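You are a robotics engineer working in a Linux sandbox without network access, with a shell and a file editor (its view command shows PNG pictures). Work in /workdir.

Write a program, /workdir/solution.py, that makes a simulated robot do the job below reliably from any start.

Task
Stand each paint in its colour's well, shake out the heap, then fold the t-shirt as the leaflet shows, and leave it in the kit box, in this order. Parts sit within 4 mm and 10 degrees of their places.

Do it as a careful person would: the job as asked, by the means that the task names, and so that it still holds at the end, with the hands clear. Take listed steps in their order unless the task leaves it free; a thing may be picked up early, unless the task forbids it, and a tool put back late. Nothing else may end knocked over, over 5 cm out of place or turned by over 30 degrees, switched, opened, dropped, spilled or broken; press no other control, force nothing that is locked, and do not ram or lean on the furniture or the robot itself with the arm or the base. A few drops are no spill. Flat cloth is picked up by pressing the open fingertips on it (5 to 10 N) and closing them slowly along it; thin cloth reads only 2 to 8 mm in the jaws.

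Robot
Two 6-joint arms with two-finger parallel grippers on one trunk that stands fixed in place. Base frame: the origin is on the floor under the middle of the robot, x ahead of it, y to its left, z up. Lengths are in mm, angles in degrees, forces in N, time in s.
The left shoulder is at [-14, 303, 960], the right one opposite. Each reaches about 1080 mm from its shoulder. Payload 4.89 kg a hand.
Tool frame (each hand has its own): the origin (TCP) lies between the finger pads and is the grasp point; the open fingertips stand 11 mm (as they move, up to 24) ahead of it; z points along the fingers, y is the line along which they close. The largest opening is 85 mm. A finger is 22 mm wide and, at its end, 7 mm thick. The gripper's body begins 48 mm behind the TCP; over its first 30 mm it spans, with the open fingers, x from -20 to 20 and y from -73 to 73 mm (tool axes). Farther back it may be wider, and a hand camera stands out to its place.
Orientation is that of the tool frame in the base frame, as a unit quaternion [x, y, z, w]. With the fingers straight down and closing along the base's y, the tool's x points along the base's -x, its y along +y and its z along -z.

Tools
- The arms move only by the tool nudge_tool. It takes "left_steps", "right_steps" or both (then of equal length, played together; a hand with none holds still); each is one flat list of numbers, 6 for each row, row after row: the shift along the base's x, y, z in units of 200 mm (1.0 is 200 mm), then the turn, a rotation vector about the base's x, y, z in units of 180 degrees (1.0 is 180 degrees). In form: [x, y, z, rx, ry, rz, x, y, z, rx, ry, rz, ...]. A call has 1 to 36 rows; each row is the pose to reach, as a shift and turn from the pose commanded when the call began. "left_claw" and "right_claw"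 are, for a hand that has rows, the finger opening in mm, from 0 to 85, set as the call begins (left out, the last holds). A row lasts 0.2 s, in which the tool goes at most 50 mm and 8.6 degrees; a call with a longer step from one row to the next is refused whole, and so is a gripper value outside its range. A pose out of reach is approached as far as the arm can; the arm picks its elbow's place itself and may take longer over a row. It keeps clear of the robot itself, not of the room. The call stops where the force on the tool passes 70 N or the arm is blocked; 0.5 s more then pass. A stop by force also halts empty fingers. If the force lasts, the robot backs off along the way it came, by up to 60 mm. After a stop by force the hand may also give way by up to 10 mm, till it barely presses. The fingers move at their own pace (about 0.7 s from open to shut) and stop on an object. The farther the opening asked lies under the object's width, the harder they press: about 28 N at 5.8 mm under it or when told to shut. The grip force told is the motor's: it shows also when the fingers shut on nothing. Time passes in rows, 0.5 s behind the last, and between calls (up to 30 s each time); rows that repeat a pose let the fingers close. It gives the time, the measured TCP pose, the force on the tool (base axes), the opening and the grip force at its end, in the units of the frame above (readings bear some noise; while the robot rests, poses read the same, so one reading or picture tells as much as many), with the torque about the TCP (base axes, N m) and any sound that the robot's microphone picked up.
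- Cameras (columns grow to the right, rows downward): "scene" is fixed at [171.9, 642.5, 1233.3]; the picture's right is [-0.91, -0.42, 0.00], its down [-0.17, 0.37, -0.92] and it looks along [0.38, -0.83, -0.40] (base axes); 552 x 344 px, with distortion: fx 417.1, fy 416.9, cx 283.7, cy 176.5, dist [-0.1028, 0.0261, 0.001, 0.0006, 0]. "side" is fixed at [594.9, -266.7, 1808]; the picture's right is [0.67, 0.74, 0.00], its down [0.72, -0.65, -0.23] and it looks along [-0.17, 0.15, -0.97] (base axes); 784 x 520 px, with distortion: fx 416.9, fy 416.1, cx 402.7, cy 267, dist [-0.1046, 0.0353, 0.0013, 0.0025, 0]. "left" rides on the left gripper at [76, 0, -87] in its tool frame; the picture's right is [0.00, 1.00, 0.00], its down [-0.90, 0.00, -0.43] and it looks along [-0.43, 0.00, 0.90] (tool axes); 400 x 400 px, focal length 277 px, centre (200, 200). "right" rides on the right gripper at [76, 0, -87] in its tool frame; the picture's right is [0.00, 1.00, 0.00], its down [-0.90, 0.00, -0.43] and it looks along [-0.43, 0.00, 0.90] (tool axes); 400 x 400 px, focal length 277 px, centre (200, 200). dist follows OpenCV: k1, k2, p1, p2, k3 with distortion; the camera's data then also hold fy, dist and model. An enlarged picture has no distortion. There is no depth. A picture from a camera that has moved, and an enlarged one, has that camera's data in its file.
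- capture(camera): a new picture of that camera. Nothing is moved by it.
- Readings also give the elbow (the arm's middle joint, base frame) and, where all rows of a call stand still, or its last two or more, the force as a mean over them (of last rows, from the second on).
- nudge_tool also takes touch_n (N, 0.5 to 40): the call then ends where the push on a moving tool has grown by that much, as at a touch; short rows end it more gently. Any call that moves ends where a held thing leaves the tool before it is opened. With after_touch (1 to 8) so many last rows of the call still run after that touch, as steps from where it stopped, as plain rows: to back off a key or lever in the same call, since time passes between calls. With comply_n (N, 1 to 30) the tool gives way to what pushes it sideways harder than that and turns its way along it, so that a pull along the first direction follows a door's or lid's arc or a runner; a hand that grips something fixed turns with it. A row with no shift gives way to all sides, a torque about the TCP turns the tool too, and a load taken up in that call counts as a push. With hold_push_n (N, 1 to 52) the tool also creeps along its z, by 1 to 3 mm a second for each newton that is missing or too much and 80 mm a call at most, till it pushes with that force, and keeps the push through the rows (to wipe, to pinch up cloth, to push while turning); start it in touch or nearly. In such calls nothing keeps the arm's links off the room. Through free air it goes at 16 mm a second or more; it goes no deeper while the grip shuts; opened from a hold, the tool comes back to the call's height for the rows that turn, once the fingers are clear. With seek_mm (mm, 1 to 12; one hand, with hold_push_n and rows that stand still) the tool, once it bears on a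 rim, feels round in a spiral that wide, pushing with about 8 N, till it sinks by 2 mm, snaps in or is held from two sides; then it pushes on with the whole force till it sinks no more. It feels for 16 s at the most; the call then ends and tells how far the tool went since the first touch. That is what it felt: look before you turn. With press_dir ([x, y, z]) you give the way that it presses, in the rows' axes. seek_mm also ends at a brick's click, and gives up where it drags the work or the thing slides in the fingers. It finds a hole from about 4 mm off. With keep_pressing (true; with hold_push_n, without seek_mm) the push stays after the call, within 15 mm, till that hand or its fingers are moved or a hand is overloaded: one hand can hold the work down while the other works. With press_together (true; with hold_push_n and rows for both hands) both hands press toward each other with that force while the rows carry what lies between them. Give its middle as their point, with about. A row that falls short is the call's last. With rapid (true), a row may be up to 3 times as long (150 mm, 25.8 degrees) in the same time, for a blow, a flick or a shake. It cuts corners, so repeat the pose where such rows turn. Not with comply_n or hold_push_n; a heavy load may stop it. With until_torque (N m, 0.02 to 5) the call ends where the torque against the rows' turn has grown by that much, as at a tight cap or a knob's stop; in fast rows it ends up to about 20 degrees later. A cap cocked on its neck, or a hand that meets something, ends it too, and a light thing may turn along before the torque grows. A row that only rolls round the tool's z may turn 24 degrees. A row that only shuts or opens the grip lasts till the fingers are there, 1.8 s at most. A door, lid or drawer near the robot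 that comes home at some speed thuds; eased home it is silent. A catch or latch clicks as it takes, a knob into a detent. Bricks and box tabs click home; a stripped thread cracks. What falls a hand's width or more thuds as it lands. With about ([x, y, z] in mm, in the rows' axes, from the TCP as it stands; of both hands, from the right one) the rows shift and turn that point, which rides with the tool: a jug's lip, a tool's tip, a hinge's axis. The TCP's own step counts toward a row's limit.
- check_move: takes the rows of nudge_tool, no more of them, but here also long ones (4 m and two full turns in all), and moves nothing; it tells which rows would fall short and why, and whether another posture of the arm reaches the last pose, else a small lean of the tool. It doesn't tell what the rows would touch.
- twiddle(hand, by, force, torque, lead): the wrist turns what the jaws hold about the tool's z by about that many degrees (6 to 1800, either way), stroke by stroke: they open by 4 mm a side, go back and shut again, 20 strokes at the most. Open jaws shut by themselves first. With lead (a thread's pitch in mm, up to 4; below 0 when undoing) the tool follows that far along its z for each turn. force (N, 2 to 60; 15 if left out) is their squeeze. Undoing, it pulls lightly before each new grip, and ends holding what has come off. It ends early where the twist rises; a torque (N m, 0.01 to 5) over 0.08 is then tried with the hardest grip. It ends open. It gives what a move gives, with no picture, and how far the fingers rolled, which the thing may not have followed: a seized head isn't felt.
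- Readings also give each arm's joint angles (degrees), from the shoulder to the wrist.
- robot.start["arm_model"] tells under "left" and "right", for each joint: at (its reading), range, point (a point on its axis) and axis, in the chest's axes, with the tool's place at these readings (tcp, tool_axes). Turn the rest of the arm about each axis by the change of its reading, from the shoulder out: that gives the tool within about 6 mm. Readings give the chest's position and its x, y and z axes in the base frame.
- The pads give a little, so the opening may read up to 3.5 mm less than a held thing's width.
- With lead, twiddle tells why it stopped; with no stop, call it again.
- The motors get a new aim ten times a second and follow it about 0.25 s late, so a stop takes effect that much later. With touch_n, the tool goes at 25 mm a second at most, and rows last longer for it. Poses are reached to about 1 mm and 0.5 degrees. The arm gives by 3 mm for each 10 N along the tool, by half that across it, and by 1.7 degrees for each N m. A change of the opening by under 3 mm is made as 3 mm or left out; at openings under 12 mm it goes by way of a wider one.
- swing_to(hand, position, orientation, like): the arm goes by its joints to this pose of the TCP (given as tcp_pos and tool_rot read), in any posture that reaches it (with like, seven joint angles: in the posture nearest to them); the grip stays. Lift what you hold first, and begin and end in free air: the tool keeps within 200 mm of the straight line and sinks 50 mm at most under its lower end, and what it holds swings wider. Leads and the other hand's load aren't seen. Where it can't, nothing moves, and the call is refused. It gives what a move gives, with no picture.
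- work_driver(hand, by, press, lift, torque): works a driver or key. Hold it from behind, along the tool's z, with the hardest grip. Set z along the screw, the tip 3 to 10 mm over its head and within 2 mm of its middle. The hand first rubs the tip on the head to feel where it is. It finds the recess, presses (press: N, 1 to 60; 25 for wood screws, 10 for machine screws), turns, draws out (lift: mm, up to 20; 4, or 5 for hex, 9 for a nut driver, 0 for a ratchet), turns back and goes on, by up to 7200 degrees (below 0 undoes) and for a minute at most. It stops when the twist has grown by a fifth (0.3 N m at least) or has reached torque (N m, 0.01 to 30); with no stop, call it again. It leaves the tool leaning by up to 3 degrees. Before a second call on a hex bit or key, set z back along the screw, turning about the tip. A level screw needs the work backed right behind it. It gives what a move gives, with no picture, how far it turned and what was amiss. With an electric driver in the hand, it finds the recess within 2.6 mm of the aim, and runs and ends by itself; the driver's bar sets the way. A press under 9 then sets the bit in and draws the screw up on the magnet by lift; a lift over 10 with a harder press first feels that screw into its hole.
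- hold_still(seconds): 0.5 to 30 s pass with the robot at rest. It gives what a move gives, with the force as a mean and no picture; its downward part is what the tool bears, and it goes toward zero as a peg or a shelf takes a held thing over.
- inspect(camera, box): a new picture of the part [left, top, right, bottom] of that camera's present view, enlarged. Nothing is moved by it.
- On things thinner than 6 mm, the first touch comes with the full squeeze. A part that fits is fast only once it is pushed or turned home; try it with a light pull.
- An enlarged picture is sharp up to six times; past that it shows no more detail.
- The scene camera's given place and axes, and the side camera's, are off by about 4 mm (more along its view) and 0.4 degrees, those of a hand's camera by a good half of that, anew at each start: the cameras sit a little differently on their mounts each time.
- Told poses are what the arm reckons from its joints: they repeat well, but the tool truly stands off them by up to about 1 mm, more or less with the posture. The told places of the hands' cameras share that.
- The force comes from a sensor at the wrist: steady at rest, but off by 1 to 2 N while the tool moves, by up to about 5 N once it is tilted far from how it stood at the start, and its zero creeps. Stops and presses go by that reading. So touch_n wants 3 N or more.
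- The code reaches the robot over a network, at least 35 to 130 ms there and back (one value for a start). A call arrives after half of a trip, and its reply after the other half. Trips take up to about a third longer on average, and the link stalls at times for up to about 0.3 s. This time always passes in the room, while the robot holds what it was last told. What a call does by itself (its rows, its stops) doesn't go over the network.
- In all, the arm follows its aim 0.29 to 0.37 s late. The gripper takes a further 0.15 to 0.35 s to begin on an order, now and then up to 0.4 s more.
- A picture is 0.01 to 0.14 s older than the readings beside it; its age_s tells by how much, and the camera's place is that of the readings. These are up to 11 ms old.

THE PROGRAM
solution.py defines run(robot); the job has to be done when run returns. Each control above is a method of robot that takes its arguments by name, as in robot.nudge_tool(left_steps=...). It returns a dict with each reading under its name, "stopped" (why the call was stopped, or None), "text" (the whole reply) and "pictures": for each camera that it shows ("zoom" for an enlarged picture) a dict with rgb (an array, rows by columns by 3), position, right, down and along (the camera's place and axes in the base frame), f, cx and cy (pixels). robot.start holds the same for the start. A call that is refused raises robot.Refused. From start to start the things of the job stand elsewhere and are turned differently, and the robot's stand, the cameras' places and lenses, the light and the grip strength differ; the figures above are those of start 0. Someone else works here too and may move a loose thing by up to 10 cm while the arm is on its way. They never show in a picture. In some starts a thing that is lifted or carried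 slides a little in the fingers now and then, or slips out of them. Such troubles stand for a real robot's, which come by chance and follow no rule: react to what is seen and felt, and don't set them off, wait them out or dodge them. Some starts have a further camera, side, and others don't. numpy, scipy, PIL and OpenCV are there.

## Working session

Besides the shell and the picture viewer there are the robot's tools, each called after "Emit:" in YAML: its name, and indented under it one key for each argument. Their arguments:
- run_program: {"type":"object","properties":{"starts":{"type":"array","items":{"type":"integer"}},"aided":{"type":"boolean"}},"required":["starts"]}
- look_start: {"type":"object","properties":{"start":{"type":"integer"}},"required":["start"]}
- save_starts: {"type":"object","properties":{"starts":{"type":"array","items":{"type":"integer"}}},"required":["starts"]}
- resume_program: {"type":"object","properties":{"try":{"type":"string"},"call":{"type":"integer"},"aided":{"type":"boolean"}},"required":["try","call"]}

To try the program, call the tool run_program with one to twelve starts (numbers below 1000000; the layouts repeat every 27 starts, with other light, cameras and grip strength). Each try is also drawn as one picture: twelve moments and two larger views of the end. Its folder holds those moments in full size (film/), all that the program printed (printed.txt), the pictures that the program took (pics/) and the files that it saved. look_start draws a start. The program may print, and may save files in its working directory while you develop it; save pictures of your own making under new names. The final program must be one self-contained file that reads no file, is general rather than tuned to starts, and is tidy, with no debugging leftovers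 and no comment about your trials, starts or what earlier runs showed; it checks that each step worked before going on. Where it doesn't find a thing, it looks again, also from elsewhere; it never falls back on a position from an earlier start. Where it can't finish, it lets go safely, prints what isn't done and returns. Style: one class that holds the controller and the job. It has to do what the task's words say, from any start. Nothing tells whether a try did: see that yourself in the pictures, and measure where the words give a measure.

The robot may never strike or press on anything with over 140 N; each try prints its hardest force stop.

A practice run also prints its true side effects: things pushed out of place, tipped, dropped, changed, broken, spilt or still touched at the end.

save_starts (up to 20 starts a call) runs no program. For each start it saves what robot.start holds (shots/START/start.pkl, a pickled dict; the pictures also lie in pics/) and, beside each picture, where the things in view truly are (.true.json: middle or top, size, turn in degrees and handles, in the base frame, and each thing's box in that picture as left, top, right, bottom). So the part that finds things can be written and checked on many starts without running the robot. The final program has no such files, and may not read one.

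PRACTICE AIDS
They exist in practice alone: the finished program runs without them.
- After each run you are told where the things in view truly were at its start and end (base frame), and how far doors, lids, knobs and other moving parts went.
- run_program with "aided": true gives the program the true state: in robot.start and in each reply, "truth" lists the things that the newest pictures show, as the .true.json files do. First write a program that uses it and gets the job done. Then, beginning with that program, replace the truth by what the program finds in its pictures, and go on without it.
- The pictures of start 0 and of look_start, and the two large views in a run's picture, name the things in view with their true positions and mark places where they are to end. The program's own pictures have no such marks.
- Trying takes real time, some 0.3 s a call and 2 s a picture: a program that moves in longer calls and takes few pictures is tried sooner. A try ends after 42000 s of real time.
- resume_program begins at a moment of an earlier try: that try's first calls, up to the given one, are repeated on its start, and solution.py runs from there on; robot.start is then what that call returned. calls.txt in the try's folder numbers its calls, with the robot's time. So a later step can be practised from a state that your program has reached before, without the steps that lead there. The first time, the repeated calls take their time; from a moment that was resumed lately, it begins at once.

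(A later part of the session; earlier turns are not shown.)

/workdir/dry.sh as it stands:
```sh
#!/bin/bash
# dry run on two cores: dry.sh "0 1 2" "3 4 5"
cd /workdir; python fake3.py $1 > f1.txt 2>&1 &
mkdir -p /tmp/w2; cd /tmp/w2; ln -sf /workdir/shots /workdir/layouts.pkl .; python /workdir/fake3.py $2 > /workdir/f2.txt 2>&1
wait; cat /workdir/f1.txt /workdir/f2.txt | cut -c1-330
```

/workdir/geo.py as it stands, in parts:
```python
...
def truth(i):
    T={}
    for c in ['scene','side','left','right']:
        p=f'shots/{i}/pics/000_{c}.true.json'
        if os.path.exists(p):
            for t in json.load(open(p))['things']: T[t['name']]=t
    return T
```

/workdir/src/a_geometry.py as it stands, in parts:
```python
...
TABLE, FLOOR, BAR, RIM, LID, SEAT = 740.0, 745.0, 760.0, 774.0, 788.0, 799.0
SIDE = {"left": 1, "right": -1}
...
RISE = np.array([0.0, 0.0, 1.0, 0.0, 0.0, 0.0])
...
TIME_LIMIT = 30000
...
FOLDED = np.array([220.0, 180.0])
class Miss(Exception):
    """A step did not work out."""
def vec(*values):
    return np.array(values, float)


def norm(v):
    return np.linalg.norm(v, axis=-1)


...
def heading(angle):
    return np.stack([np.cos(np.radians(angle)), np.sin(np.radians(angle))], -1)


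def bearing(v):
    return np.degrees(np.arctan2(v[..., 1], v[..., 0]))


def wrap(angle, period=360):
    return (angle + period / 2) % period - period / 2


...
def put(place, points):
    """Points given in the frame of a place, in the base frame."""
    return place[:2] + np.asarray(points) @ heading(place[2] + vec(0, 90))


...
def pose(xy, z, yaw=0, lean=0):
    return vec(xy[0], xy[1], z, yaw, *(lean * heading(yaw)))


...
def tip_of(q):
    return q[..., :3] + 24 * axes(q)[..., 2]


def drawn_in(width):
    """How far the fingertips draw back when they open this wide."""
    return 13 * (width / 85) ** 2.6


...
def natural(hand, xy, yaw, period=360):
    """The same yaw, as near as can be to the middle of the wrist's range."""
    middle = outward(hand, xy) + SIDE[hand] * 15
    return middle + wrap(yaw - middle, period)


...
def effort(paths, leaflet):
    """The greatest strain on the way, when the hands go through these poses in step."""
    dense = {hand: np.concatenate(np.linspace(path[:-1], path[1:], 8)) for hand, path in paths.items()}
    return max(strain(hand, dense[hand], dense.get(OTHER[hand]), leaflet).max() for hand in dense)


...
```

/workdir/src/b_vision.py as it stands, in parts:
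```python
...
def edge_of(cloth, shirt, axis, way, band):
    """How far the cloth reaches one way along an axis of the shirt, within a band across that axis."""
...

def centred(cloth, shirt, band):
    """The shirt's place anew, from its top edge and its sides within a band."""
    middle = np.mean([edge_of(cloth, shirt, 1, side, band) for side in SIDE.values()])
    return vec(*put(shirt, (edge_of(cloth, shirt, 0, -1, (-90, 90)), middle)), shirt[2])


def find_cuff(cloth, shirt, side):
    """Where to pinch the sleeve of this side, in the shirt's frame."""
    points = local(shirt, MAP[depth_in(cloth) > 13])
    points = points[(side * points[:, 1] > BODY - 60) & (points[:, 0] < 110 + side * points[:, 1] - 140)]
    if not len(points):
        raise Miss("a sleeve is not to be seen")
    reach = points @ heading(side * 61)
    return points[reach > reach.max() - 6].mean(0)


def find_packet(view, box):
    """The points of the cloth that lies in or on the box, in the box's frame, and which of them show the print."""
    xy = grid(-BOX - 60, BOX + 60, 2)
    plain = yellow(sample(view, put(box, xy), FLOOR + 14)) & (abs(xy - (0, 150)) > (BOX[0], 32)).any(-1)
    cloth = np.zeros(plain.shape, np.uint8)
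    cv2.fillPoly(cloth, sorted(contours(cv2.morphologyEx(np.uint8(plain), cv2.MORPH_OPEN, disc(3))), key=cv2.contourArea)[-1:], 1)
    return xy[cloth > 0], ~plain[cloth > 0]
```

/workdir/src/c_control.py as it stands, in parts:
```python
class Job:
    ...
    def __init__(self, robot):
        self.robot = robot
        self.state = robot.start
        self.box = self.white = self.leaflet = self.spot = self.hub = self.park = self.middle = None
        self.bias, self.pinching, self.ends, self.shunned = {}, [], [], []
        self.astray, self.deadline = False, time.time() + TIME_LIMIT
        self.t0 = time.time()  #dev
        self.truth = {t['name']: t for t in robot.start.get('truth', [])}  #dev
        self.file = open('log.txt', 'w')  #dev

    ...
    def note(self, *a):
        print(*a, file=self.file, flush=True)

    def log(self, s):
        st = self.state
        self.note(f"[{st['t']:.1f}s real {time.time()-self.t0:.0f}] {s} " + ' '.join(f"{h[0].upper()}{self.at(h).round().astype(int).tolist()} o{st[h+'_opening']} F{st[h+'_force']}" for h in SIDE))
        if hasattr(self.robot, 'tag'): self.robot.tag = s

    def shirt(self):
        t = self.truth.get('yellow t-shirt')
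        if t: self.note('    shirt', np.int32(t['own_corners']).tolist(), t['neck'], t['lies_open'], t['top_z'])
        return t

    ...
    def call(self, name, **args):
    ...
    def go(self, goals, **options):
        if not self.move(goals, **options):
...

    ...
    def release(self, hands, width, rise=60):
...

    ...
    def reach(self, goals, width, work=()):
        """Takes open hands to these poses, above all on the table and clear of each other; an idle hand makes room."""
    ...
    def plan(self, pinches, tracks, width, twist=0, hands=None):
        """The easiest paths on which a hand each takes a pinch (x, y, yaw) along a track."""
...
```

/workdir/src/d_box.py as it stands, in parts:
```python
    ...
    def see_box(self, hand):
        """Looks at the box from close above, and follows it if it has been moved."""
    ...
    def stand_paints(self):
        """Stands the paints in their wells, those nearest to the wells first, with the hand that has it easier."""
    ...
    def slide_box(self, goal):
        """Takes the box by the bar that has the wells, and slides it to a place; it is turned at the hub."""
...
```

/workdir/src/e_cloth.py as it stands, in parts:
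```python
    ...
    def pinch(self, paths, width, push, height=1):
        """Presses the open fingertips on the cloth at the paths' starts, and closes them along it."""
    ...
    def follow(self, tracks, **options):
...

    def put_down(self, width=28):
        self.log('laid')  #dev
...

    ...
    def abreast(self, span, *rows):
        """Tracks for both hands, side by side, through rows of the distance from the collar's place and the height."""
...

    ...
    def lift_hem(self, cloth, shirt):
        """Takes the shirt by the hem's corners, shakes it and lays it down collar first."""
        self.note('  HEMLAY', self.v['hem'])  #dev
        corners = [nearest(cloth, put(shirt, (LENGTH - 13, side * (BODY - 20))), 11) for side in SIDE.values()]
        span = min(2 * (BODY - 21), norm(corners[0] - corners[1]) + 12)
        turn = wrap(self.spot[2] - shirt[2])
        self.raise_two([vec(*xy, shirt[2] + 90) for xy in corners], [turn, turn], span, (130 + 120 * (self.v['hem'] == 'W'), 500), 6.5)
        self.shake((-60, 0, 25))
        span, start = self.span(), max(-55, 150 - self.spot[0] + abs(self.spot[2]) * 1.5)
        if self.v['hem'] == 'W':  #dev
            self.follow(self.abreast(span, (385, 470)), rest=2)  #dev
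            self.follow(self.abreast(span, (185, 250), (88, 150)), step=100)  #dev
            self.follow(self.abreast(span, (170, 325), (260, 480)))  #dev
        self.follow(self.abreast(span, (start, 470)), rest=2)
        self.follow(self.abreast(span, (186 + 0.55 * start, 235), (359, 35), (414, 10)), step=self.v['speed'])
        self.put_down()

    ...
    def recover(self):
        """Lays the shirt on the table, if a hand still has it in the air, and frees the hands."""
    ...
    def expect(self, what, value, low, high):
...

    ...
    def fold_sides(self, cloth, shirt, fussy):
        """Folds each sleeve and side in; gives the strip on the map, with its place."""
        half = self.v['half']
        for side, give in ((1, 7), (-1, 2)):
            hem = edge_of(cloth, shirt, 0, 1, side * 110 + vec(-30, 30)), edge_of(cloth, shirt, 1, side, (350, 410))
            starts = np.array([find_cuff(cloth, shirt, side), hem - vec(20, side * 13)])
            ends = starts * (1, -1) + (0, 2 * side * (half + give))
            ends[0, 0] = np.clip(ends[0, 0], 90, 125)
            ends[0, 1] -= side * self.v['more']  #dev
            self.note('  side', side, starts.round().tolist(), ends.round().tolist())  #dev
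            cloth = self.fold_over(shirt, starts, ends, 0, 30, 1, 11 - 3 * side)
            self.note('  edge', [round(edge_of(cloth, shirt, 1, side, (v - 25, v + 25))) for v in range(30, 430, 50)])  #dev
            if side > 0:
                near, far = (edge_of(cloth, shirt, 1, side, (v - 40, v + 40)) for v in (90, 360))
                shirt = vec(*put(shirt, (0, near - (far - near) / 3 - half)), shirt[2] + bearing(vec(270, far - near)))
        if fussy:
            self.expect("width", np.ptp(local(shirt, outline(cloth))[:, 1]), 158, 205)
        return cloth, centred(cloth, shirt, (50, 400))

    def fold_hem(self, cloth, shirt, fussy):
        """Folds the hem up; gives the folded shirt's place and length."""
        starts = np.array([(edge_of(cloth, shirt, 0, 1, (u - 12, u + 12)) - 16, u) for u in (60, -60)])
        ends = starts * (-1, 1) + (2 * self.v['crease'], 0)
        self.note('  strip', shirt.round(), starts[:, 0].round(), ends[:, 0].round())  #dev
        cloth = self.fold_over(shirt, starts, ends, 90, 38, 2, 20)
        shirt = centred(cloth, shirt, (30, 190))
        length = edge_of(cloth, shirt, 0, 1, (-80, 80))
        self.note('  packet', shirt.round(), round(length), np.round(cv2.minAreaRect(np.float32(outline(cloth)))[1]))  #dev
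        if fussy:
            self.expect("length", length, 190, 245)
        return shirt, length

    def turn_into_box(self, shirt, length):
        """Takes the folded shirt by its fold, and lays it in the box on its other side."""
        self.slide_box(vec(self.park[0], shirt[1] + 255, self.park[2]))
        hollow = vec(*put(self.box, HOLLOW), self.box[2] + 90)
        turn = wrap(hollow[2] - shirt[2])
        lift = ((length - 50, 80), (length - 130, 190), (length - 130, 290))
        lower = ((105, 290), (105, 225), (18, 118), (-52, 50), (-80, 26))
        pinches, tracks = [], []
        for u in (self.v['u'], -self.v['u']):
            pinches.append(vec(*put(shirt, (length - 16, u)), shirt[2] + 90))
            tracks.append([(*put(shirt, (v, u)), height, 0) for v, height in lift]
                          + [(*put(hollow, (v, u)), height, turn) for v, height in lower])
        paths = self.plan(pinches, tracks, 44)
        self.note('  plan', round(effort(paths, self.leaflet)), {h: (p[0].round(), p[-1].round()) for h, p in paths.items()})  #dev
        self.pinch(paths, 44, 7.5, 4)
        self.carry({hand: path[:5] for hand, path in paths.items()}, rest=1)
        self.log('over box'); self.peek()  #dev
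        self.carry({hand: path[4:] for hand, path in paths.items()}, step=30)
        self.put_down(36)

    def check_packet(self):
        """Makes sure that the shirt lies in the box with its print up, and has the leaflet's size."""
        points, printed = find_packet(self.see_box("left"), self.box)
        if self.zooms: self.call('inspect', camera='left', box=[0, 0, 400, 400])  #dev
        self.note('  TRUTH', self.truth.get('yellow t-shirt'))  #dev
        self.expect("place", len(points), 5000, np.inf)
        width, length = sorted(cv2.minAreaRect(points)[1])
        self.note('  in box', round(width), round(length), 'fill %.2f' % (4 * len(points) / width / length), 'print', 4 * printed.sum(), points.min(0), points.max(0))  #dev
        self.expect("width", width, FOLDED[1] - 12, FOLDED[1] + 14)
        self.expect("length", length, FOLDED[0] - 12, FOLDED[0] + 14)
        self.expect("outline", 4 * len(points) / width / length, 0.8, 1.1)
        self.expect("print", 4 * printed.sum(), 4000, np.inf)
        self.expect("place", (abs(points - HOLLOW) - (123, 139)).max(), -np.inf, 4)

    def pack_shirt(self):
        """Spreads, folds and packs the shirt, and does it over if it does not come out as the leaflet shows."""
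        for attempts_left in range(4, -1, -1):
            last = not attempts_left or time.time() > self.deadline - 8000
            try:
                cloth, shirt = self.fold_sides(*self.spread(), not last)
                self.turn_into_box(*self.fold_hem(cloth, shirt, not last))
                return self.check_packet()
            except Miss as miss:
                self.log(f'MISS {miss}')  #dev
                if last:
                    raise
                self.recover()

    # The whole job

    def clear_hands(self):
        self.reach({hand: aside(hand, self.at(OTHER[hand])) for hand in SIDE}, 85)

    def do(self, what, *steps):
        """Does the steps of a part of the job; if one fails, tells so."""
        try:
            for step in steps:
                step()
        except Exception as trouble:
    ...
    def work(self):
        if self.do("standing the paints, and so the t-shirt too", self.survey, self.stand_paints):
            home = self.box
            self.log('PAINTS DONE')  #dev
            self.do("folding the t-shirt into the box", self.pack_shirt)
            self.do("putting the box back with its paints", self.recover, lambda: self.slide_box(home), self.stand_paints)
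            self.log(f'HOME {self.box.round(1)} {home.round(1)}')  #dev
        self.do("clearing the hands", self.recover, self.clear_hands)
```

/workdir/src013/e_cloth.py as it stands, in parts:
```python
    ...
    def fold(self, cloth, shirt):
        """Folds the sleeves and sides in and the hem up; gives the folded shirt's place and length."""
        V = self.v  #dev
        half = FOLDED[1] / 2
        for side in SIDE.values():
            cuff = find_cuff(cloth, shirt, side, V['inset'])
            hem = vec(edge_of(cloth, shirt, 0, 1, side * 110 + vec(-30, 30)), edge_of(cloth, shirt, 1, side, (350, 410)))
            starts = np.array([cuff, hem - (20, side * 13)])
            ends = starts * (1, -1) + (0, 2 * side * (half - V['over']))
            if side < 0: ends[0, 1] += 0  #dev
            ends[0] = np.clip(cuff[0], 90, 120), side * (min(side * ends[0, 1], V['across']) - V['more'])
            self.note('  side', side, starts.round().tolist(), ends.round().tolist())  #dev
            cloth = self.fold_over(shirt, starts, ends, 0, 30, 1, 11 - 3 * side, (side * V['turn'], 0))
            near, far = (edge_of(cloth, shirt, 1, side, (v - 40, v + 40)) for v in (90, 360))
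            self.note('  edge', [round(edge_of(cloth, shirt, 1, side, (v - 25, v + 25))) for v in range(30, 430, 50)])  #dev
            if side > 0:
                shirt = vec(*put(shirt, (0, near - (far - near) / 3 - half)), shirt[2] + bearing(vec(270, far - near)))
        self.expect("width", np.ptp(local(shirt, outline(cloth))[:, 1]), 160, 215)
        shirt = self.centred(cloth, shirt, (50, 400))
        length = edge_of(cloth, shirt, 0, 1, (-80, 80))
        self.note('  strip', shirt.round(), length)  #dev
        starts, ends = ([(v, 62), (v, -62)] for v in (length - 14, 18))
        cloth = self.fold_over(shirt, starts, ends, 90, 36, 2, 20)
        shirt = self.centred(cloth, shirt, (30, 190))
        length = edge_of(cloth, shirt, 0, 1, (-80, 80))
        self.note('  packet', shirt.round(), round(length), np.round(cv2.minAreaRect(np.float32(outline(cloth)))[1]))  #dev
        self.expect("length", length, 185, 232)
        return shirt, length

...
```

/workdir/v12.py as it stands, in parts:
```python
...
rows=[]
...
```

View /workdir/view/m.png

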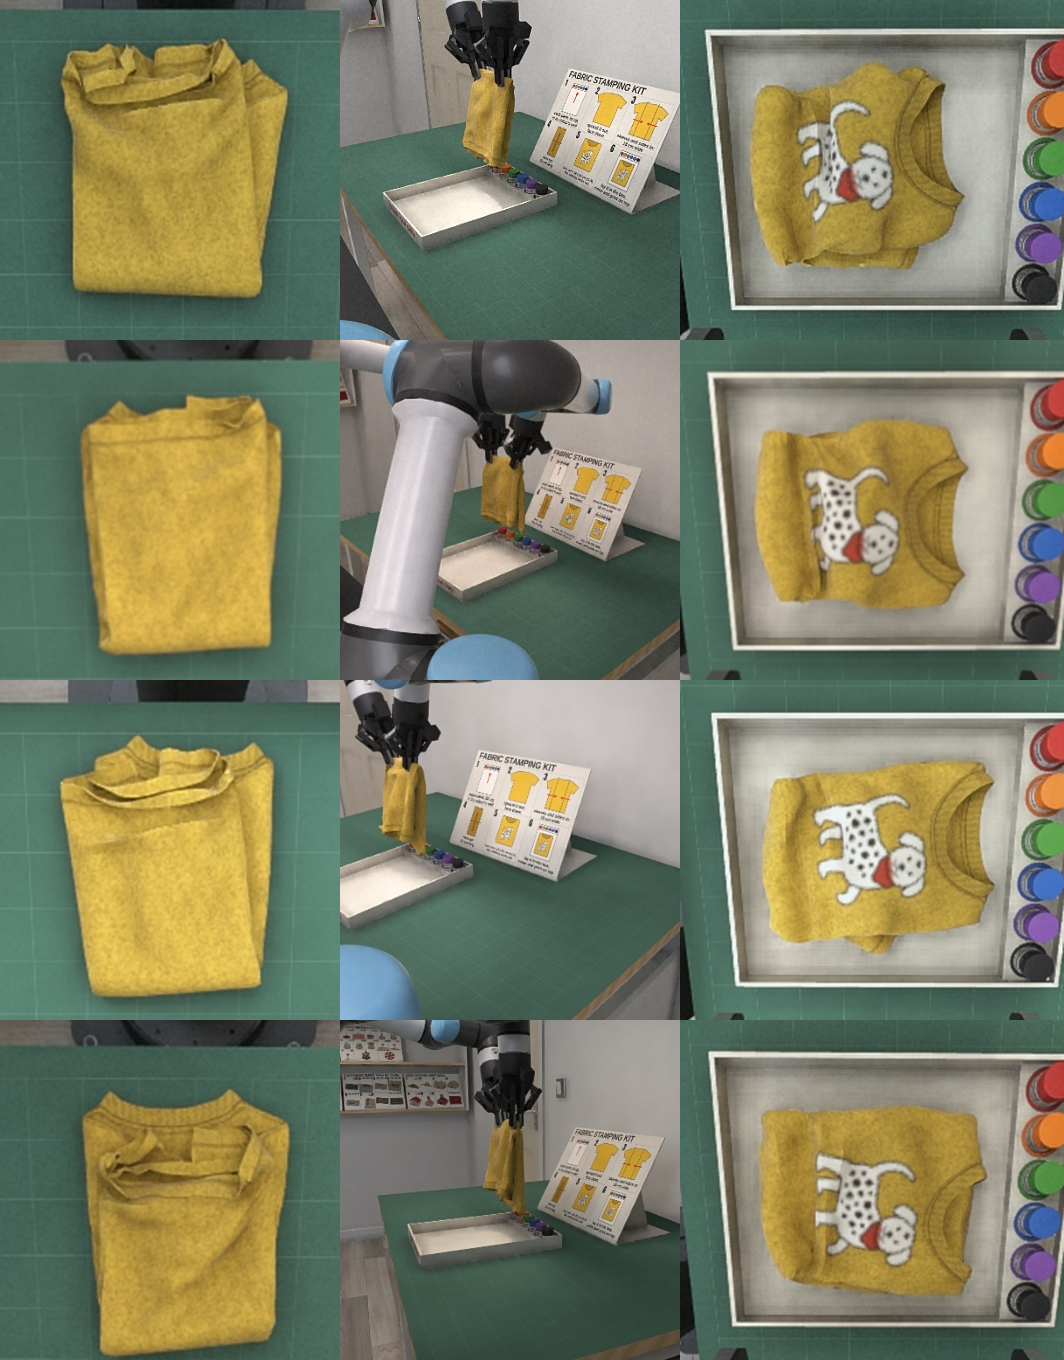

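```bash
cd /workdir && for d in runs/015_*; do echo ${d#*start} $(grep -B3 -m1 "  packet" $d/log.txt | grep shirt | awk '{print $(NF-1), $NF}') '|' $(grep -m1 TRUTH $d/log.txt | sed -e "s/.*'top_z': \([0-9.]*\).*'lies_open': \([0-9.]*\).*/\1 \2/") '|' $(grep -A8 -m1 "over box" $d/log.txt | grep -m1 laid | cut -d' ' -f4-); done; grep -A22 -m1 "  packet" runs/015_start157/log.txt | cut -c1-250
```

```text
135 0.26 781.0 | 792.0 0.25 | laid L[322, 264, 789, -90, -15, -5] o6.4 F[0.7, -1.6, 1.9] R[310, 171, 786, 90, 14, 33] o7.6 F[-0.7, 1.8, 3.0]
138 0.26 786.0 | 793.0 0.26 | laid L[407, 298, 789, -90, -1, -26] o4.7 F[1.6, -0.8, 2.9] R[405, 182, 790, 90, 0, 0] o6.0 F[0.8, -0.1, 0.2]
140 0.25 784.0 | 788.0 0.26 | laid L[365, 315, 790, -90, -7, -4] o3.6 F[1.2, 0.6, 1.2] R[363, 197, 789, 90, 0, 26] o6.8 F[0.8, 1.0, -1.2]
144 0.26 786.0 | 790.0 0.25 | laid L[332, 311, 790, -90, -14, -8] o6.5 F[0.3, -0.4, 1.4] R[325, 193, 788, 89, 0, 26] o6.8 F[0.5, 0.1, 1.0]
145 0.25 780.0 | 799.0 0.24 | laid L[302, 322, 788, -90, -23, -12] o7.2 F[1.5, -1.2, 1.8] R[294, 229, 788, 90, 10, 24] o7.6 F[0.2, 1.3, -0.9]
149 0.25 779.0 | 796.0 0.25 | laid L[370, 336, 790, -90, -7, -5] o6.8 F[1.3, -0.9, 0.7] R[367, 219, 788, 90, -1, 26] o7.5 F[2.2, 0.6, 3.2]
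150 0.26 786.0 | 798.0 0.22 | laid L[366, 302, 786, -91, -5, -35] o8.4 F[1.2, -0.2, 1.9] R[363, 184, 791, 90, 0, 0] o7.2 F[0.8, 1.7, 0.9]
154 0.25 784.0 | 793.0 0.24 | laid L[359, 266, 789, -90, -6, -25] o5.6 F[0.1, 0.0, 3.0] R[356, 151, 791, 89, 0, 0] o6.8 F[0.4, 0.8, 0.8]
157 0.24 783.0 | 801.0 0.22 | laid L[417, 297, 791, -90, 0, 0] o7.6 F[1.1, -0.3, 1.8] R[418, 182, 789, 91, 0, 26] o7.6 F[0.5, -1.1, 3.3]
159 0.25 786.0 | 793.0 0.24 | laid L[359, 382, 790, -90, -8, 1] o7.3 F[0.2, -0.8, 1.1] R[355, 266, 788, 90, 0, 26] o7.6 F[1.0, 0.5, 0.2]
160 0.25 786.0 | 797.0 0.25 | laid L[406, 371, 791, -90, 0, 0] o7.5 F[0.0, -1.0, 1.5] R[406, 256, 789, 90, 0, 26] o6.5 F[-0.4, 1.1, 1.7]
161 0.26 785.0 | 797.0 0.26 | laid L[367, 278, 788, -90, -5, -25] o7.6 F[-0.1, 0.6, 0.7] R[365, 182, 790, 90, 1, 16] o6.8 F[0.2, -0.6, 0.4]
  packet [315. -20.   0.] 212 [174. 218.]
  expect length 212.0 OK
[349.6s real 4572] box at [517. 419. -90.] goal [520. 235. -90.] L[491, 475, 1050, 90, 0, -12] o85.1 F[0.1, -0.5, -0.6] R[580, -480, 1120, -7, 0, 0] o28.4 F[0.4, -0.1, 0.3]
[356.9s real 4592] bar L[659, 440, 771, 90, 0, 0] o54.0 F[2.8, 2.0, 2.4] R[580, -480, 1120, -7, 0, 0] o28.4 F[0.2, -0.5, 0.1]
[359.1s real 4604] slid to [520. 235. -90.] L[662, 256, 771, 90, 0, 0] o54.0 F[2.0, 4.4, 4.7] R[580, -480, 1120, -7, 0, 0] o28.4 F[0.5, -0.4, 0.2]
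[365.9s real 4625] box at [523. 240. -90.] goal [520. 235. -90.] L[495, 179, 1049, -90, 0, 12] o85.1 F[0.3, 0.6, 0.8] R[580, -480, 1120, -7, 0, 0] o28.4 F[-0.1, -0.1, 0.0]
  plan 1 {'left': (array([511.,  38., 762., -90.,   0.,  -0.]), array([417., 297., 790., -90.,   0.,   0.])), 'right': (array([511., -77., 764.,  90.,  -0.,  26.]), array([418., 182., 788.,  90.,  -0.,  26.]))}
[372.2s real 4673] pressed [7.7 7. ] L[511, 38, 769, -90, 0, 0] o44.5 F[0.2, -0.2, 8.2] R[512, -77, 770, 90, 0, 26] o44.8 F[-0.2, -0.1, 8.3]
[374.7s real 4795] pinched L[512, 38, 775, -90, 0, 0] o7.6 F[1.3, -0.7, 2.7] R[512, -77, 776, 90, 0, 26] o7.6 F[-0.4, -1.1, 2.0]
[379.2s real 4916] over box L[602, 299, 1053, -90, 0, 0] o7.6 F[0.3, 0.0, 0.2] R[602, 183, 1052, 90, 0, 26] o7.6 F[-0.6, -1.0, 0.5]
    shirt [[596, 279, 847], [594, 227, 863], [602, 252, 946], [609, 249, 917]] [622.0, 235.0, 837.0] 0.08 1055.0
[382.9s real 5033] laid L[417, 297, 791, -90, 0, 0] o7.6 F[1.1, -0.3, 1.8] R[418, 182, 789, 91, 0, 26] o7.6 F[0.5, -1.1, 3.3]
  TRUTH {'name': 'yellow t-shirt', 'centre': [467.0, 239.0, 766.0], 'corners': [[396.0, 312.0, 766.0], [407.0, 166.0, 793.0], [576.0, 157.0, 752.0], [567.0, 326.0, 751.0]], 'top_z': 801.0, 'own_corners': [[547.0, 278.0, 750.0], [529.0, 222.0, 753.0],
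  expect place 7986 OK
  in box 178 204 fill 0.88 print 6408 [ -92. -139.] [86. 65.]
  expect width 178.0 OK
  expect length 204.0 BAD
[389.5s real 5137] MISS the folded t-shirt's length is amiss L[497, 183, 1049, -90, 0, 12] o85.1 F[0.1, 0.8, 0.8] R[580, -480, 1120, -7, 0, 0] o36.4 F[-0.1, 0.5, 0.5]
[395.6s real 5169] pressed [0.9] L[564, 239, 770, -90, 0, 0] o48.1 F[0.1, 0.7, 1.4] R[580, -480, 1120, -7, 0, 0] o36.4 F[-0.2, 0.0, 0.4]
[396.6s real 5202] pressed [2.] L[564, 239, 769, -90, 0, 0] o48.4 F[0.2, 0.2, 2.5] R[580, -480, 1120, -7, 0, 0] o36.4 F[-0.3, 0.0, 0.5]
[397.5s real 5233] pressed [4.4] L[565, 239, 768, -90, 0, 0] o48.4 F[0.2, 0.4, 4.9] R[580, -480, 1120, -7, 0, 0] o36.4 F[-0.5, -0.1, 0.0]
[399.8s real 5312] pinched L[564, 239, 775, -90, 0, 0] o2.9 F[0.1, 0.2, 0.2] R[580, -480, 1120, -7, 0, 0] o36.4 F[-0.1, 0.1, -0.1]
[418.3s real 5705] box at [523. 240. -90.] goal [520. 420. -90.] L[499, 184, 1048, -90, 0, 12] o85.1 F[0.3, 0.1, 1.1] R[580, -480, 1120, -6, 0, 0] o40.3 F[-0.1, -0.6, -0.3]
```

```bash
cd /workdir && for d in runs/015_*; do echo ${d#*start} $(grep -A1 -m1 "over box" $d/log.txt | grep shirt | cut -c10-) '|' $(grep -B3 -m1 "over box" $d/log.txt | grep pressed | tail -n 1 | cut -d' ' -f4-) $(grep -m1 "in box" $d/log.txt | cut -c9-17); done | cut -c1-260
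```

```text
135 [[475, 240, 850], [461, 189, 856], [484, 192, 876], [487, 246, 893]] [505.0, 251.0, 822.0] 0.09 1051.0 | pressed [9.7 8.5] L[420, 23, 771, -87, 1, -20] o45.2 F[-0.5, 0.7, 9.6] R[426, -71, 771, 93, -1, 20] o44.4 F[-1.5, 0.4, 8.2] 177 225
138 [[575, 280, 852], [574, 178, 856], [572, 236, 933], [580, 281, 877]] [612.0, 214.0, 818.0] 0.09 1054.0 | pressed [8.2 8.8] L[536, 33, 771, -92, -1, -26] o44.5 F[0.1, 0.5, 8.7] R[532, -82, 769, 88, 0, 0] o43.9 F[-0.5, -1.5, 8.6] 181 217
140 [[519, 292, 840], [509, 216, 857], [530, 214, 911], [530, 275, 892]] [547.0, 257.0, 820.0] 0.09 1051.0 | pressed [7.6 7.2] L[467, 62, 770, -89, 0, 0] o44.9 F[0.6, 1.8, 8.6] R[471, -53, 771, 91, -1, 26] o43.9 F[0.2, 0.7, 4.9] 186 228
144 [[486, 289, 843], [493, 221, 849], [508, 201, 898], [502, 298, 894]] [522.0, 270.0, 819.0] 0.08 1048.0 | pressed [8.2 6.7] L[436, 67, 769, -86, 0, 0] o44.8 F[-1.5, 1.6, 9.6] R[443, -48, 771, 93, -2, 26] o44.8 F[-0.1, -0.2, 7.2] 178 218
145 [[463, 309, 855], [476, 249, 851], [458, 295, 932], [466, 326, 919]] [488.0, 296.0, 837.0] 0.08 1054.0 | pressed [8.4 9.8] L[424, 14, 770, -104, -5, -20] o44.8 F[0.0, -0.5, 8.1] R[402, -78, 770, 76, 5, 20] o45.6 F[-0.2, 0.9, 9.0] 187 220
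149 [[525, 316, 862], [522, 253, 846], [539, 232, 921], [538, 336, 896]] [551.0, 263.0, 825.0] 0.09 1053.0 | pressed [9. 9.6] L[484, 78, 769, -89, 0, 0] o44.7 F[-0.3, 0.8, 9.1] R[487, -37, 772, 92, -1, 26] o44.7 F[0.6, -0.3, 9.6] 180 229
150 [[520, 265, 848], [522, 201, 848], [527, 218, 905], [533, 273, 939]] [545.0, 262.0, 847.0] 0.09 1054.0 | pressed [7.3 9.8] L[456, 36, 771, -88, 0, -26] o44.8 F[-0.3, 1.5, 7.2] R[459, -79, 770, 91, 0, 0] o44.4 F[-0.5, -0.9, 9.9] 190 206
154 [[527, 243, 849], [534, 181, 852], [535, 247, 924], [541, 229, 886]] [559.0, 206.0, 822.0] 0.07 1051.0 | pressed [6.8 9.6] L[490, 23, 771, -87, 1, -26] o44.9 F[-1.2, 1.7, 8.7] R[495, -92, 769, 93, 0, 0] o44.4 F[-1.0, -0.9, 9.4] 177 216
157 [[596, 279, 847], [594, 227, 863], [602, 252, 946], [609, 249, 917]] [622.0, 235.0, 837.0] 0.08 1055.0 | pressed [7.7 7. ] L[511, 38, 769, -90, 0, 0] o44.5 F[0.2, -0.2, 8.2] R[512, -77, 770, 90, 0, 26] o44.8 F[-0.2, -0.1, 8.3] 178 204
159 [[517, 368, 850], [533, 290, 859], [516, 340, 898], [534, 366, 893]] [559.0, 331.0, 821.0] 0.08 1052.0 | pressed [9.6 8.3] L[418, 133, 769, -88, 0, 0] o45.1 F[-0.3, 0.4, 9.7] R[423, 19, 771, 93, -1, 26] o44.8 F[0.3, -1.2, 7.1] 171 218
160 [[562, 350, 853], [580, 280, 846], [582, 303, 901], [584, 364, 910]] [600.0, 328.0, 825.0] 0.08 1053.0 | pressed [8.8 6.5] L[530, 116, 769, -89, 0, 0] o45.2 F[-0.7, 0.4, 10.1] R[532, 1, 771, 91, -1, 26] o44.5 F[-1.2, -0.4, 7.0] 188 213
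161 [[525, 244, 867], [524, 210, 869], [538, 210, 867], [551, 233, 921]] [571.0, 219.0, 807.0] 0.09 1051.0 | pressed [8.7 8.1] L[511, 21, 771, -91, -1, -20] o44.1 F[-1.3, 1.4, 6.9] R[510, -73, 771, 89, 0, 20] o44.8 F[-0.5, -0.4, 7.4] 171 224
```

```bash
cd /workdir && python v12.py 015 140,145,160,161
```

```text
(no output)
```

View /workdir/view/m.png

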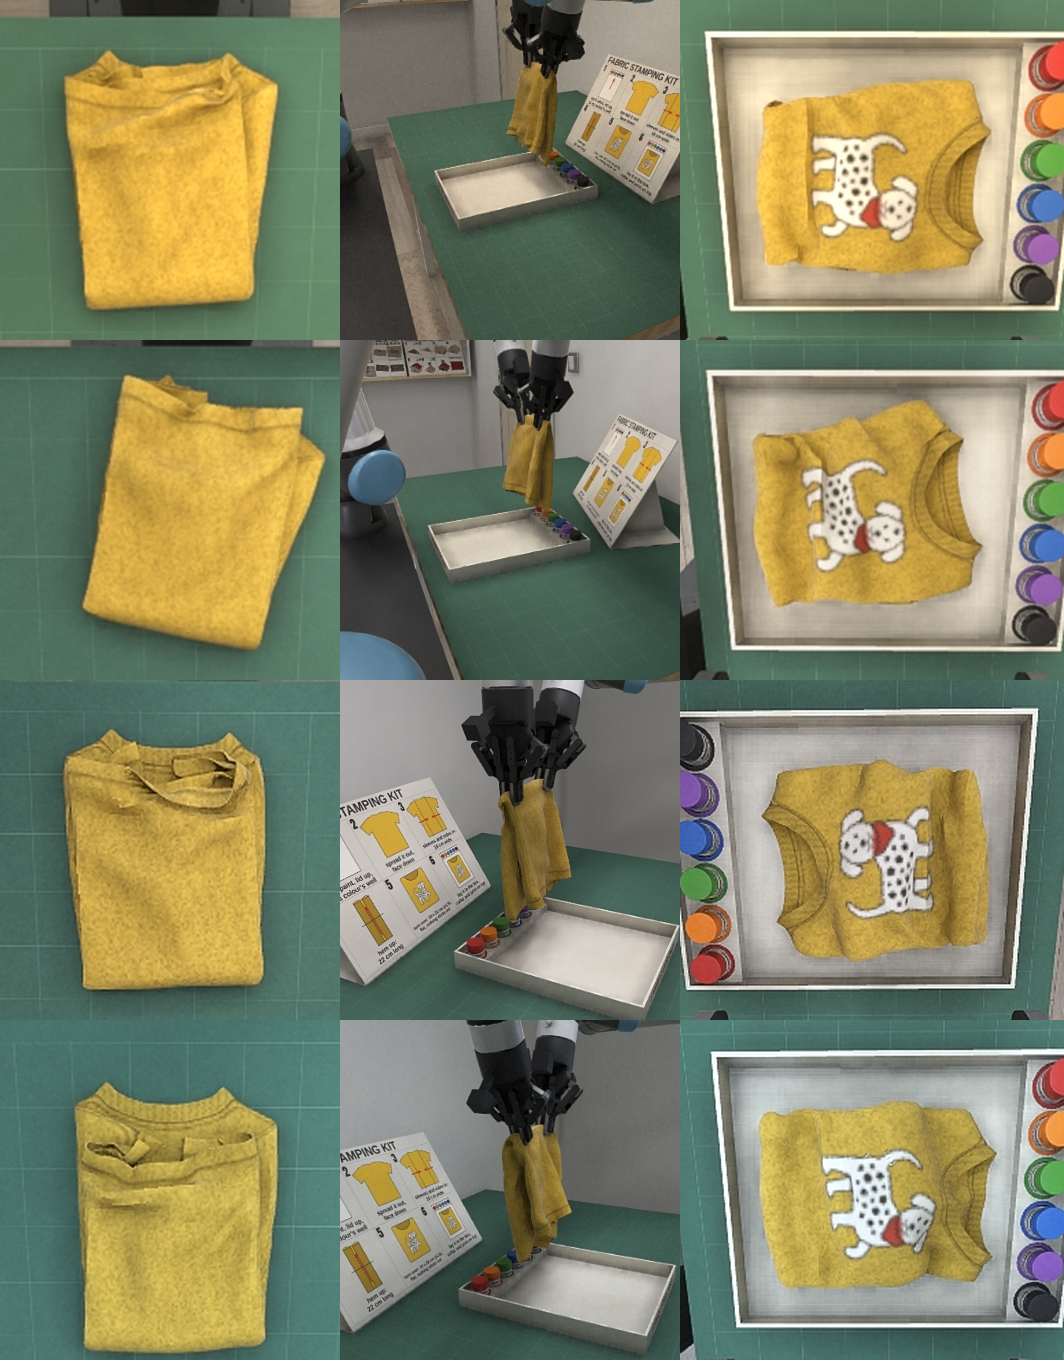

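```bash
cd /workdir && cp -r src src015 && python - <<'EOF'
import re
p='src/e_cloth.py'; s=open(p).read()
def rep(a,b):
    global s
    assert s.count(a)==1,(a,s.count(a)); s=s.replace(a,b)
rep('''        self.note('  HEMLAY', self.v['hem'])  #dev
''','''        self.note('  HEMLAY')  #dev
''')
rep("span, (130 + 120 * (self.v['hem'] == 'W'), 500), 6.5)","span, (250, 500), 6.5)")
rep('''        if self.v['hem'] == 'W':  #dev
            self.follow(self.abreast(span, (385, 470)), rest=2)  #dev
            self.follow(self.abreast(span, (185, 250), (88, 150)), step=100)  #dev
            self.follow(self.abreast(span, (170, 325), (260, 480)))  #dev
''','''        self.follow(self.abreast(span, (385, 470)), rest=2)
        self.follow(self.abreast(span, (185, 250), (88, 150)), step=100)
        self.follow(self.abreast(span, (170, 325), (260, 480)))
''')
rep("step=self.v['speed'])","step=70)")
rep('''        """Takes the shirt by the hem's corners, shakes it and lays it down collar first."""''','''        """Takes the shirt by the hem's corners, shakes it, sweeps it over the table and lays it down collar first."""''')
rep("        half = self.v['half']\n","        half = FOLDED[1] / 2\n")
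rep("np.clip(ends[0, 0], 90, 125)","np.clip(ends[0, 0], 90, 145)")
rep("            ends[0, 1] -= side * self.v['more']  #dev\n","")
rep("centred(cloth, shirt, (50, 400))","centred(cloth, shirt, 90, 365)")
rep("centred(cloth, shirt, (30, 190))","centred(cloth, shirt, 60, 165)")
rep("(2 * self.v['crease'], 0)","(2 * (FOLDED[0] + 9), 0)")
rep("for u in (self.v['u'], -self.v['u']):","for u in (56, -56):")
rep("(length - 16, u)","(length - self.v['inset'], u)")
rep("self.plan(pinches, tracks, 44)","self.plan(pinches, tracks, self.v['width'])")
rep("self.pinch(paths, 44, 7.5, 4)","self.pinch(paths, self.v['width'], 7.5, 4)")
rep('''        self.put_down(36)
''','''        self.put_down(36)
        self.packed = True

    def see_packet(self):
        points, printed = find_packet(self.see_box("left"), self.box)
        if self.zooms: self.call('inspect', camera='left', box=[0, 0, 400, 400])  #dev
        self.note('  TRUTH', self.truth.get('yellow t-shirt'))  #dev
        self.expect("place", len(points), 5000, np.inf)
        width, length = sorted(cv2.minAreaRect(points)[1])
        self.note('  in box', round(width), round(length), 'fill %.2f' % (4 * len(points) / width / length), 'print', 4 * printed.sum(), points.min(0), points.max(0), 'top', self.truth.get('yellow t-shirt', {}).get('top_z'))  #dev
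        return points, printed, width, length

    def stroke(self, points, gain):
        """Draws the collar toward the wells with the open fingertips, which pulls out a pleat."""
        end = points[:, 1].max()
        xy = put(self.box, (points[points[:, 1] > end - 100, 0].mean(), end - 50))
        q = pose(xy, FLOOR + self.v['tip'] + 24 - drawn_in(85), natural("left", xy, self.box[2] + 90, 180))
        way = vec(*min(gain, 112 - end) * heading(self.box[2] + 90), 0, 0, 0, 0)
        self.reach({"left": q + 70 * RISE}, 85)
        self.log('above')  #dev
        self.go({"left": q}, step=20, rest=2)
        self.log('down')  #dev
        self.go({"left": q + way}, step=8, rest=2)
        self.log(f'stroked {norm(way):.0f}')  #dev
        self.go({"left": q + way + 60 * RISE}, step=25)

    def stretch(self, points, gain):  #dev
        low, end = points[:, 1].min(), points[:, 1].max()  #dev
        x = points[:, 0].mean()  #dev
        pinches = [vec(*put(self.box, (x, y)), self.box[2] + 90) for y in (low + 28, end - 50)]  #dev
        out = min(gain / 2, low + 155)  #dev
        tracks = [[(*put(self.box, (x, y)), 9, 0)] for y in (low + 28 - out, end - 50 + min(gain - out, 112 - end))]  #dev
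        paths = self.plan(pinches, tracks, 40, 90)  #dev
        self.note('  plan', round(effort(paths, self.leaflet)), {h: (p[0].round(), p[-1].round()) for h, p in paths.items()})  #dev
        poses = {hand: path[0] + 9 * RISE for hand, path in paths.items()}  #dev
        self.reach({hand: q + 70 * RISE for hand, q in poses.items()}, 40)  #dev
        self.log('above')  #dev
        self.go(poses, step=20, rest=2)  #dev
        self.log('down')  #dev
        self.go({hand: q + vec(*(tip_of(paths[hand][1]) - tip_of(q))[:2], 0, 0, 0, 0) for hand, q in poses.items()}, step=5, rest=2)  #dev
        self.log('stretched')  #dev
        self.release(list(poses), 40)  #dev
''')
a=s.index('        points, printed = find_packet(self.see_box("left"), self.box)\n', s.index('def check_packet')); b=s.index('        self.expect("width", width, FOLDED[1] - 12')
s=s[:a]+'''        points, printed, width, length = self.see_packet()
        self.stroke(points, np.clip(1.2 * (226 - length), 12, 32))
        points, printed, width, length = self.see_packet()
        self.stretch(points, np.clip(1.2 * (226 - length), 14, 32))  #dev
        points, printed, width, length = self.see_packet()  #dev
        return  #dev
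'''+s[b:]
rep('''                if last:
                    raise
                self.recover()
''','''                if last:
                    raise
                self.packed = False
                self.recover()
''')
rep('''    def clear_hands(self):''','''    def put_back(self, home):
        self.recover()
        if not self.packed:
            raise Miss("the t-shirt may lie in its way")
        self.slide_box(home)
        self.stand_paints()

    def clear_hands(self):''')
rep("self.recover, lambda: self.slide_box(home), self.stand_paints)","lambda: self.put_back(home))")
open(p,'w').write(s)

p='src/c_control.py'; s=open(p).read()
rep("        self.astray, self.deadline = False, time.time() + TIME_LIMIT\n","        self.astray = self.packed = False\n        self.deadline = time.time() + TIME_LIMIT\n")
open(p,'w').write(s)

p='src/b_vision.py'; s=open(p).read()
a=s.index('def centred'); b=s.index('def find_cuff')
s=s[:a]+'''def centred(cloth, shirt, *marks):
    """The shirt's place anew, from its top edge and from its middle at two distances along it."""
    middles = [(v, np.mean([edge_of(cloth, shirt, 1, side, (v - 30, v + 30)) for side in SIDE.values()])) for v in marks]
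    near, far = put(shirt, middles)
    line = vec(*near, shirt[2] + wrap(bearing(far - near) - shirt[2]))
    return vec(*put(line, (edge_of(cloth, line, 0, -1, (-90, 90)), 0)), line[2])


'''+s[b:]
open(p,'w').write(s)

p='src/x_cloth.py'; s=open(p).read()
a=s.index('BASE = '); b=s.index('def run')
s=s[:a]+'''BASE = dict(inset=16, width=44, tip=5)
N, P = dict(inset=11, width=40), dict(inset=22, width=52)
VAR = {1: N, 2: P, 4: {}, 6: dict(N, tip=11), 7: dict(P, tip=11), 8: dict(tip=11), 11: N, 12: P, 13: {}, 16: dict(N, tip=11), 17: dict(P, tip=11), 18: dict(tip=11)}


'''+s[b:]
s=s.replace('> 9500','> 8500')
open(p,'w').write(s)
EOF
python build.py e_cloth x_cloth && cat fake3.py | head -120
```

```text
# dry run of the whole job with a scripted cloth
from fake2 import *
import traceback
class Fake3(Fake2):
    def __init__(s,i):
        super().__init__(i); t=s.T['yellow t-shirt']; c=K.vec(*t['centre'][:2]); tip=K.vec(*t['own_corners'][2][:2])
        hull=np.float32([*(c+95*K.heading(np.arange(0,360,20))),tip+20*K.unit(tip-c)]); s.cloth=cv2.convexHull(hull)[:,0]; s.stage=0; s.job=None; s.clothheld=False; s.inbox=False
    def nudge_tool(s,**kw):
        kw=dict(kw); closing=[h for h in S.SIDE if kw.get(h+'_claw')==0]; opening=[h for h in S.SIDE if kw.get(h+'_claw',0)>10]
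        if closing: s.clothheld=True
        elif opening and s.clothheld: s.clothheld=False; s.next()
        if 'touch_n' in kw and 'left_steps' in kw and 'right_steps' in kw:
            for h in S.SIDE: n=len(kw[h+'_steps'])//6; kw[h+'_steps']=kw[h+'_steps'][:6*max(1,n//2)]
        bar=kw.get('left_claw')==40 and s.q('left')[2]<775 and abs(S.local(s.box,s.q('left')[:2])[1]-141.5)<8
        keep=s.held.get('left') if 'left_claw' not in kw else None
        if bar: q=s.q('left'); kw['left_claw']=55
        st=super().nudge_tool(**kw)
        if bar: s.held['left']=('box',S.local(q[[0,1,3]],s.box[:2]),s.box[2]-q[3])
        return st
    def next(s):
        sp=s.job.spot; P=lambda p: S.put(sp,np.array(p,float))
        flat=S.SHIRT
        shapes=[[(50,-250),(130,-110),(260,30),(320,205),(200,140),(70,-60)],
                [(0,-265),(0,265),(90,220),(150,120),(335,130),(320,80),(200,-100),(80,-200)],
                [(5,-245),(5,245),(40,240),(60,160),(365,160),(365,-160),(60,-160),(40,-240)],
                flat, np.minimum(flat,(999,90)), np.clip(flat,(0,-90),(999,90)), np.clip(flat,(0,-90),(218,90)), None]
        import inspect; st=[f.function for f in inspect.stack()]
        if 'recover' in st or 'lift_one' in st: k=0
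        elif 'lift_two' in st: k=1 if s.stage==1 else 2
        elif 'lift_hem' in st: k=3
        else: k=s.stage
        sh=shapes[k]; s.stage=k+1; s.cloth=None if sh is None else P(sh); s.inbox=sh is None
if __name__=='__main__':
    for k in (map(int,sys.argv[1:]) if len(sys.argv)>1 else range(27)):
        f=Fake3(k); j=f.job=S.Job(f); j.zooms=False; t0=S.time.time()
        try: j.setup(); j.work()
        except Exception: print(k,traceback.format_exc()[-400:])
        log=open('log.txt').read()
        print(k,round(f.st['t']),'%.0fs'%(S.time.time()-t0),j.spot,j.hub,j.park[:2],'stage',f.stage,'miss',log.count('MISS'),'slides',log.count('slid to'),'leaf',int(f.margin),'plans',[l.split()[1] for l in log.splitlines() if l.startswith('  plan')],len(f.warn),'; '.join(' '.join(map(str,w))[:130] for w in f.warn[:2]))
```

```bash
cd /workdir && ./dry.sh "1 2 4 6 7 8" "11 12 13 16 17 18"; grep -A16 "  in box" log.txt | tail -n 24 | cut -c1-240
```

```text
1 352 32s [250. -30.   0.] [460.   0.] [460. 420.] stage 8 miss 0 slides 3 leaf 55 plans ['0', '0', '0', '1', '0'] 0 
2 373 32s [270. 120.   0.] [520.  60.] [520. 570.] stage 8 miss 0 slides 3 leaf 35 plans ['0', '0', '0', '3', '3'] 0 
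4 349 30s [220.  60.   0.] [470.  20.] [470. 510.] stage 8 miss 0 slides 3 leaf 57 plans ['0', '0', '0', '3', '25'] 0 
6 355 28s [250. -40.   0.] [470. -30.] [470. 410.] stage 8 miss 0 slides 3 leaf 15 plans ['0', '0', '58', '0', '3'] 0 
7 356 27s [250.  30. -15.] [400. -30.] [400. 480.] stage 8 miss 0 slides 3 leaf 37 plans ['12', '0', '0', '3', '4'] 1 118 seen leaflet right 10 ball 9 [683.0, 65.0, 833.0, -15.0, -0.0, 0.0]
8 347 25s [290. 130. -15.] [520.  60.] [520. 580.] stage 8 miss 0 slides 3 leaf 26 plans ['0', '0', '0', '2', '3'] 0 
11 373 32s [220.  20.   0.] [410.   0.] [410. 470.] stage 8 miss 0 slides 3 leaf 60 plans ['0', '0', '0', '2', '5'] 0 
12 367 32s [200. -30.   0.] [430.   0.] [430. 420.] stage 8 miss 0 slides 3 leaf 43 plans ['0', '0', '2', '5', '0'] 0 
13 345 29s [230.  20.   0.] [420.   0.] [420. 470.] stage 8 miss 0 slides 3 leaf 76 plans ['0', '0', '0', '2', '6'] 0 
16 373 27s [220.  80.   0.] [490.  30.] [490. 530.] stage 8 miss 0 slides 3 leaf 39 plans ['3', '0', '6', '10', '13'] 0 
17 353 27s [270. -30.   0.] [470.   0.] [470. 420.] stage 8 miss 0 slides 3 leaf 16 plans ['0', '0', '0', '5', '1'] 0 
18 357 26s [250. 100.   0.] [500.  60.] [500. 550.] stage 8 miss 0 slides 3 leaf 19 plans ['4', '0', '0', '1', '29'] 0 
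  in box 180 220 fill 1.01 print 6676 [ -90. -135.] [90. 85.] top 851.0
[308.1s real 21] above L[555, 382, 837, 0, 0, 0] o85.0 F[0, 0, 0.0] R[580, -480, 1120, -7, 0, 0] o36.0 F[0, 0, 0.0]
[310.0s real 21] down L[555, 382, 767, 0, 0, 0] o85.0 F[0, 0, 5.0] R[580, -480, 1120, -7, 0, 0] o36.0 F[0, 0, 0.0]
[311.5s real 21] stroked 12 L[567, 382, 767, 0, 0, 0] o85.0 F[0, 0, 5.0] R[580, -480, 1120, -7, 0, 0] o36.0 F[0, 0, 0.0]
  TRUTH {'name': 'yellow t-shirt', 'centre': [862.0, 17.0, 772.0], 'corners': [[752.0, 39.0, 744.0], [940.0, -84.0, 748.0], [970.0, 1.0, 742.0], [767.0, 93.0, 743.0]], 'top_z': 851.0, 'own_corners': [[787.0, -9.0, 741.0], [855.0, 18.0, 741.
  expect place 10002 OK
  in box 180 220 fill 1.01 print 6676 [ -90. -135.] [90. 85.] top 851.0
  plan 3 {'left': (array([415., 382., 763.,   0.,   4.,   0.]), array([410., 382., 773.,   0.,   0.,   0.])), 'right': (array([555., 382., 765., 120., -13.,  23.]), array([562., 382., 771., 120., -13.,  23.]))}
[318.8s real 22] above L[416, 382, 842, 0, 4, 0] o40.0 F[0, 0, 0.0] R[555, 382, 844, 120, -13, 23] o40.0 F[0, 0, 0.0]
[320.7s real 22] down L[416, 382, 772, 0, 4, 0] o40.0 F[0, 0, 0.0] R[555, 382, 774, 120, -13, 23] o40.0 F[0, 0, 0.0]
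[322.2s real 22] stretched L[408, 382, 772, 0, 4, 0] o40.0 F[0, 0, 0.0] R[562, 382, 774, 120, -13, 23] o40.0 F[0, 0, 0.0]
  TRUTH {'name': 'yellow t-shirt', 'centre': [862.0, 17.0, 772.0], 'corners': [[752.0, 39.0, 744.0], [940.0, -84.0, 748.0], [970.0, 1.0, 742.0], [767.0, 93.0, 743.0]], 'top_z': 851.0, 'own_corners': [[787.0, -9.0, 741.0], [855.0, 18.0, 741.
  expect place 10003 OK
  in box 180 220 fill 1.01 print 6676 [ -90. -135.] [90. 85.] top 851.0
[328.7s real 23] box at [520. 381. -90.] goal [429.  59. -90.] L[495, 438, 1049, 90, 0, -12] o85.0 F[0, 0, 0.0] R[580, -480, 1120, -7, 0, 0] o40.0 F[0, 0, 0.0]
[335.5s real 23] bar L[662, 361, 770, -90, 0, 0] o55 F[0, 0, 0.0] R[580, -480, 1120, -7, 0, 0] o40.0 F[0, 0, 0.0]
[338.6s real 23] slid to [429.  59. -90.] L[570, 39, 770, -90, 0, 0] o55 F[0, 0, 0.0] R[580, -480, 1120, -7, 0, 0] o40.0 F[0, 0, 0.0]
[342.4s real 24] box at [429.  59. -90.] goal [429.  59. -90.] L[404, 3, 1049, -90, 0, 12] o85.0 F[0, 0, 0.0] R[580, -480, 1120, -7, 0, 0] o40.0 F[0, 0, 0.0]
[344.4s real 25] box [429.   59.5 -90. ] loose {} L[404, 3, 1049, -90, 0, 12] o85.0 F[0, 0, 0.0] R[580, -480, 1120, -7, 0, 0] o85.0 F[0, 0, 0.0]
[344.4s real 25] HOME [429.   59.5 -90. ] [429.   59.3 -90. ] L[404, 3, 1049, -90, 0, 12] o85.0 F[0, 0, 0.0] R[580, -480, 1120, -7, 0, 0] o85.0 F[0, 0, 0.0]
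```

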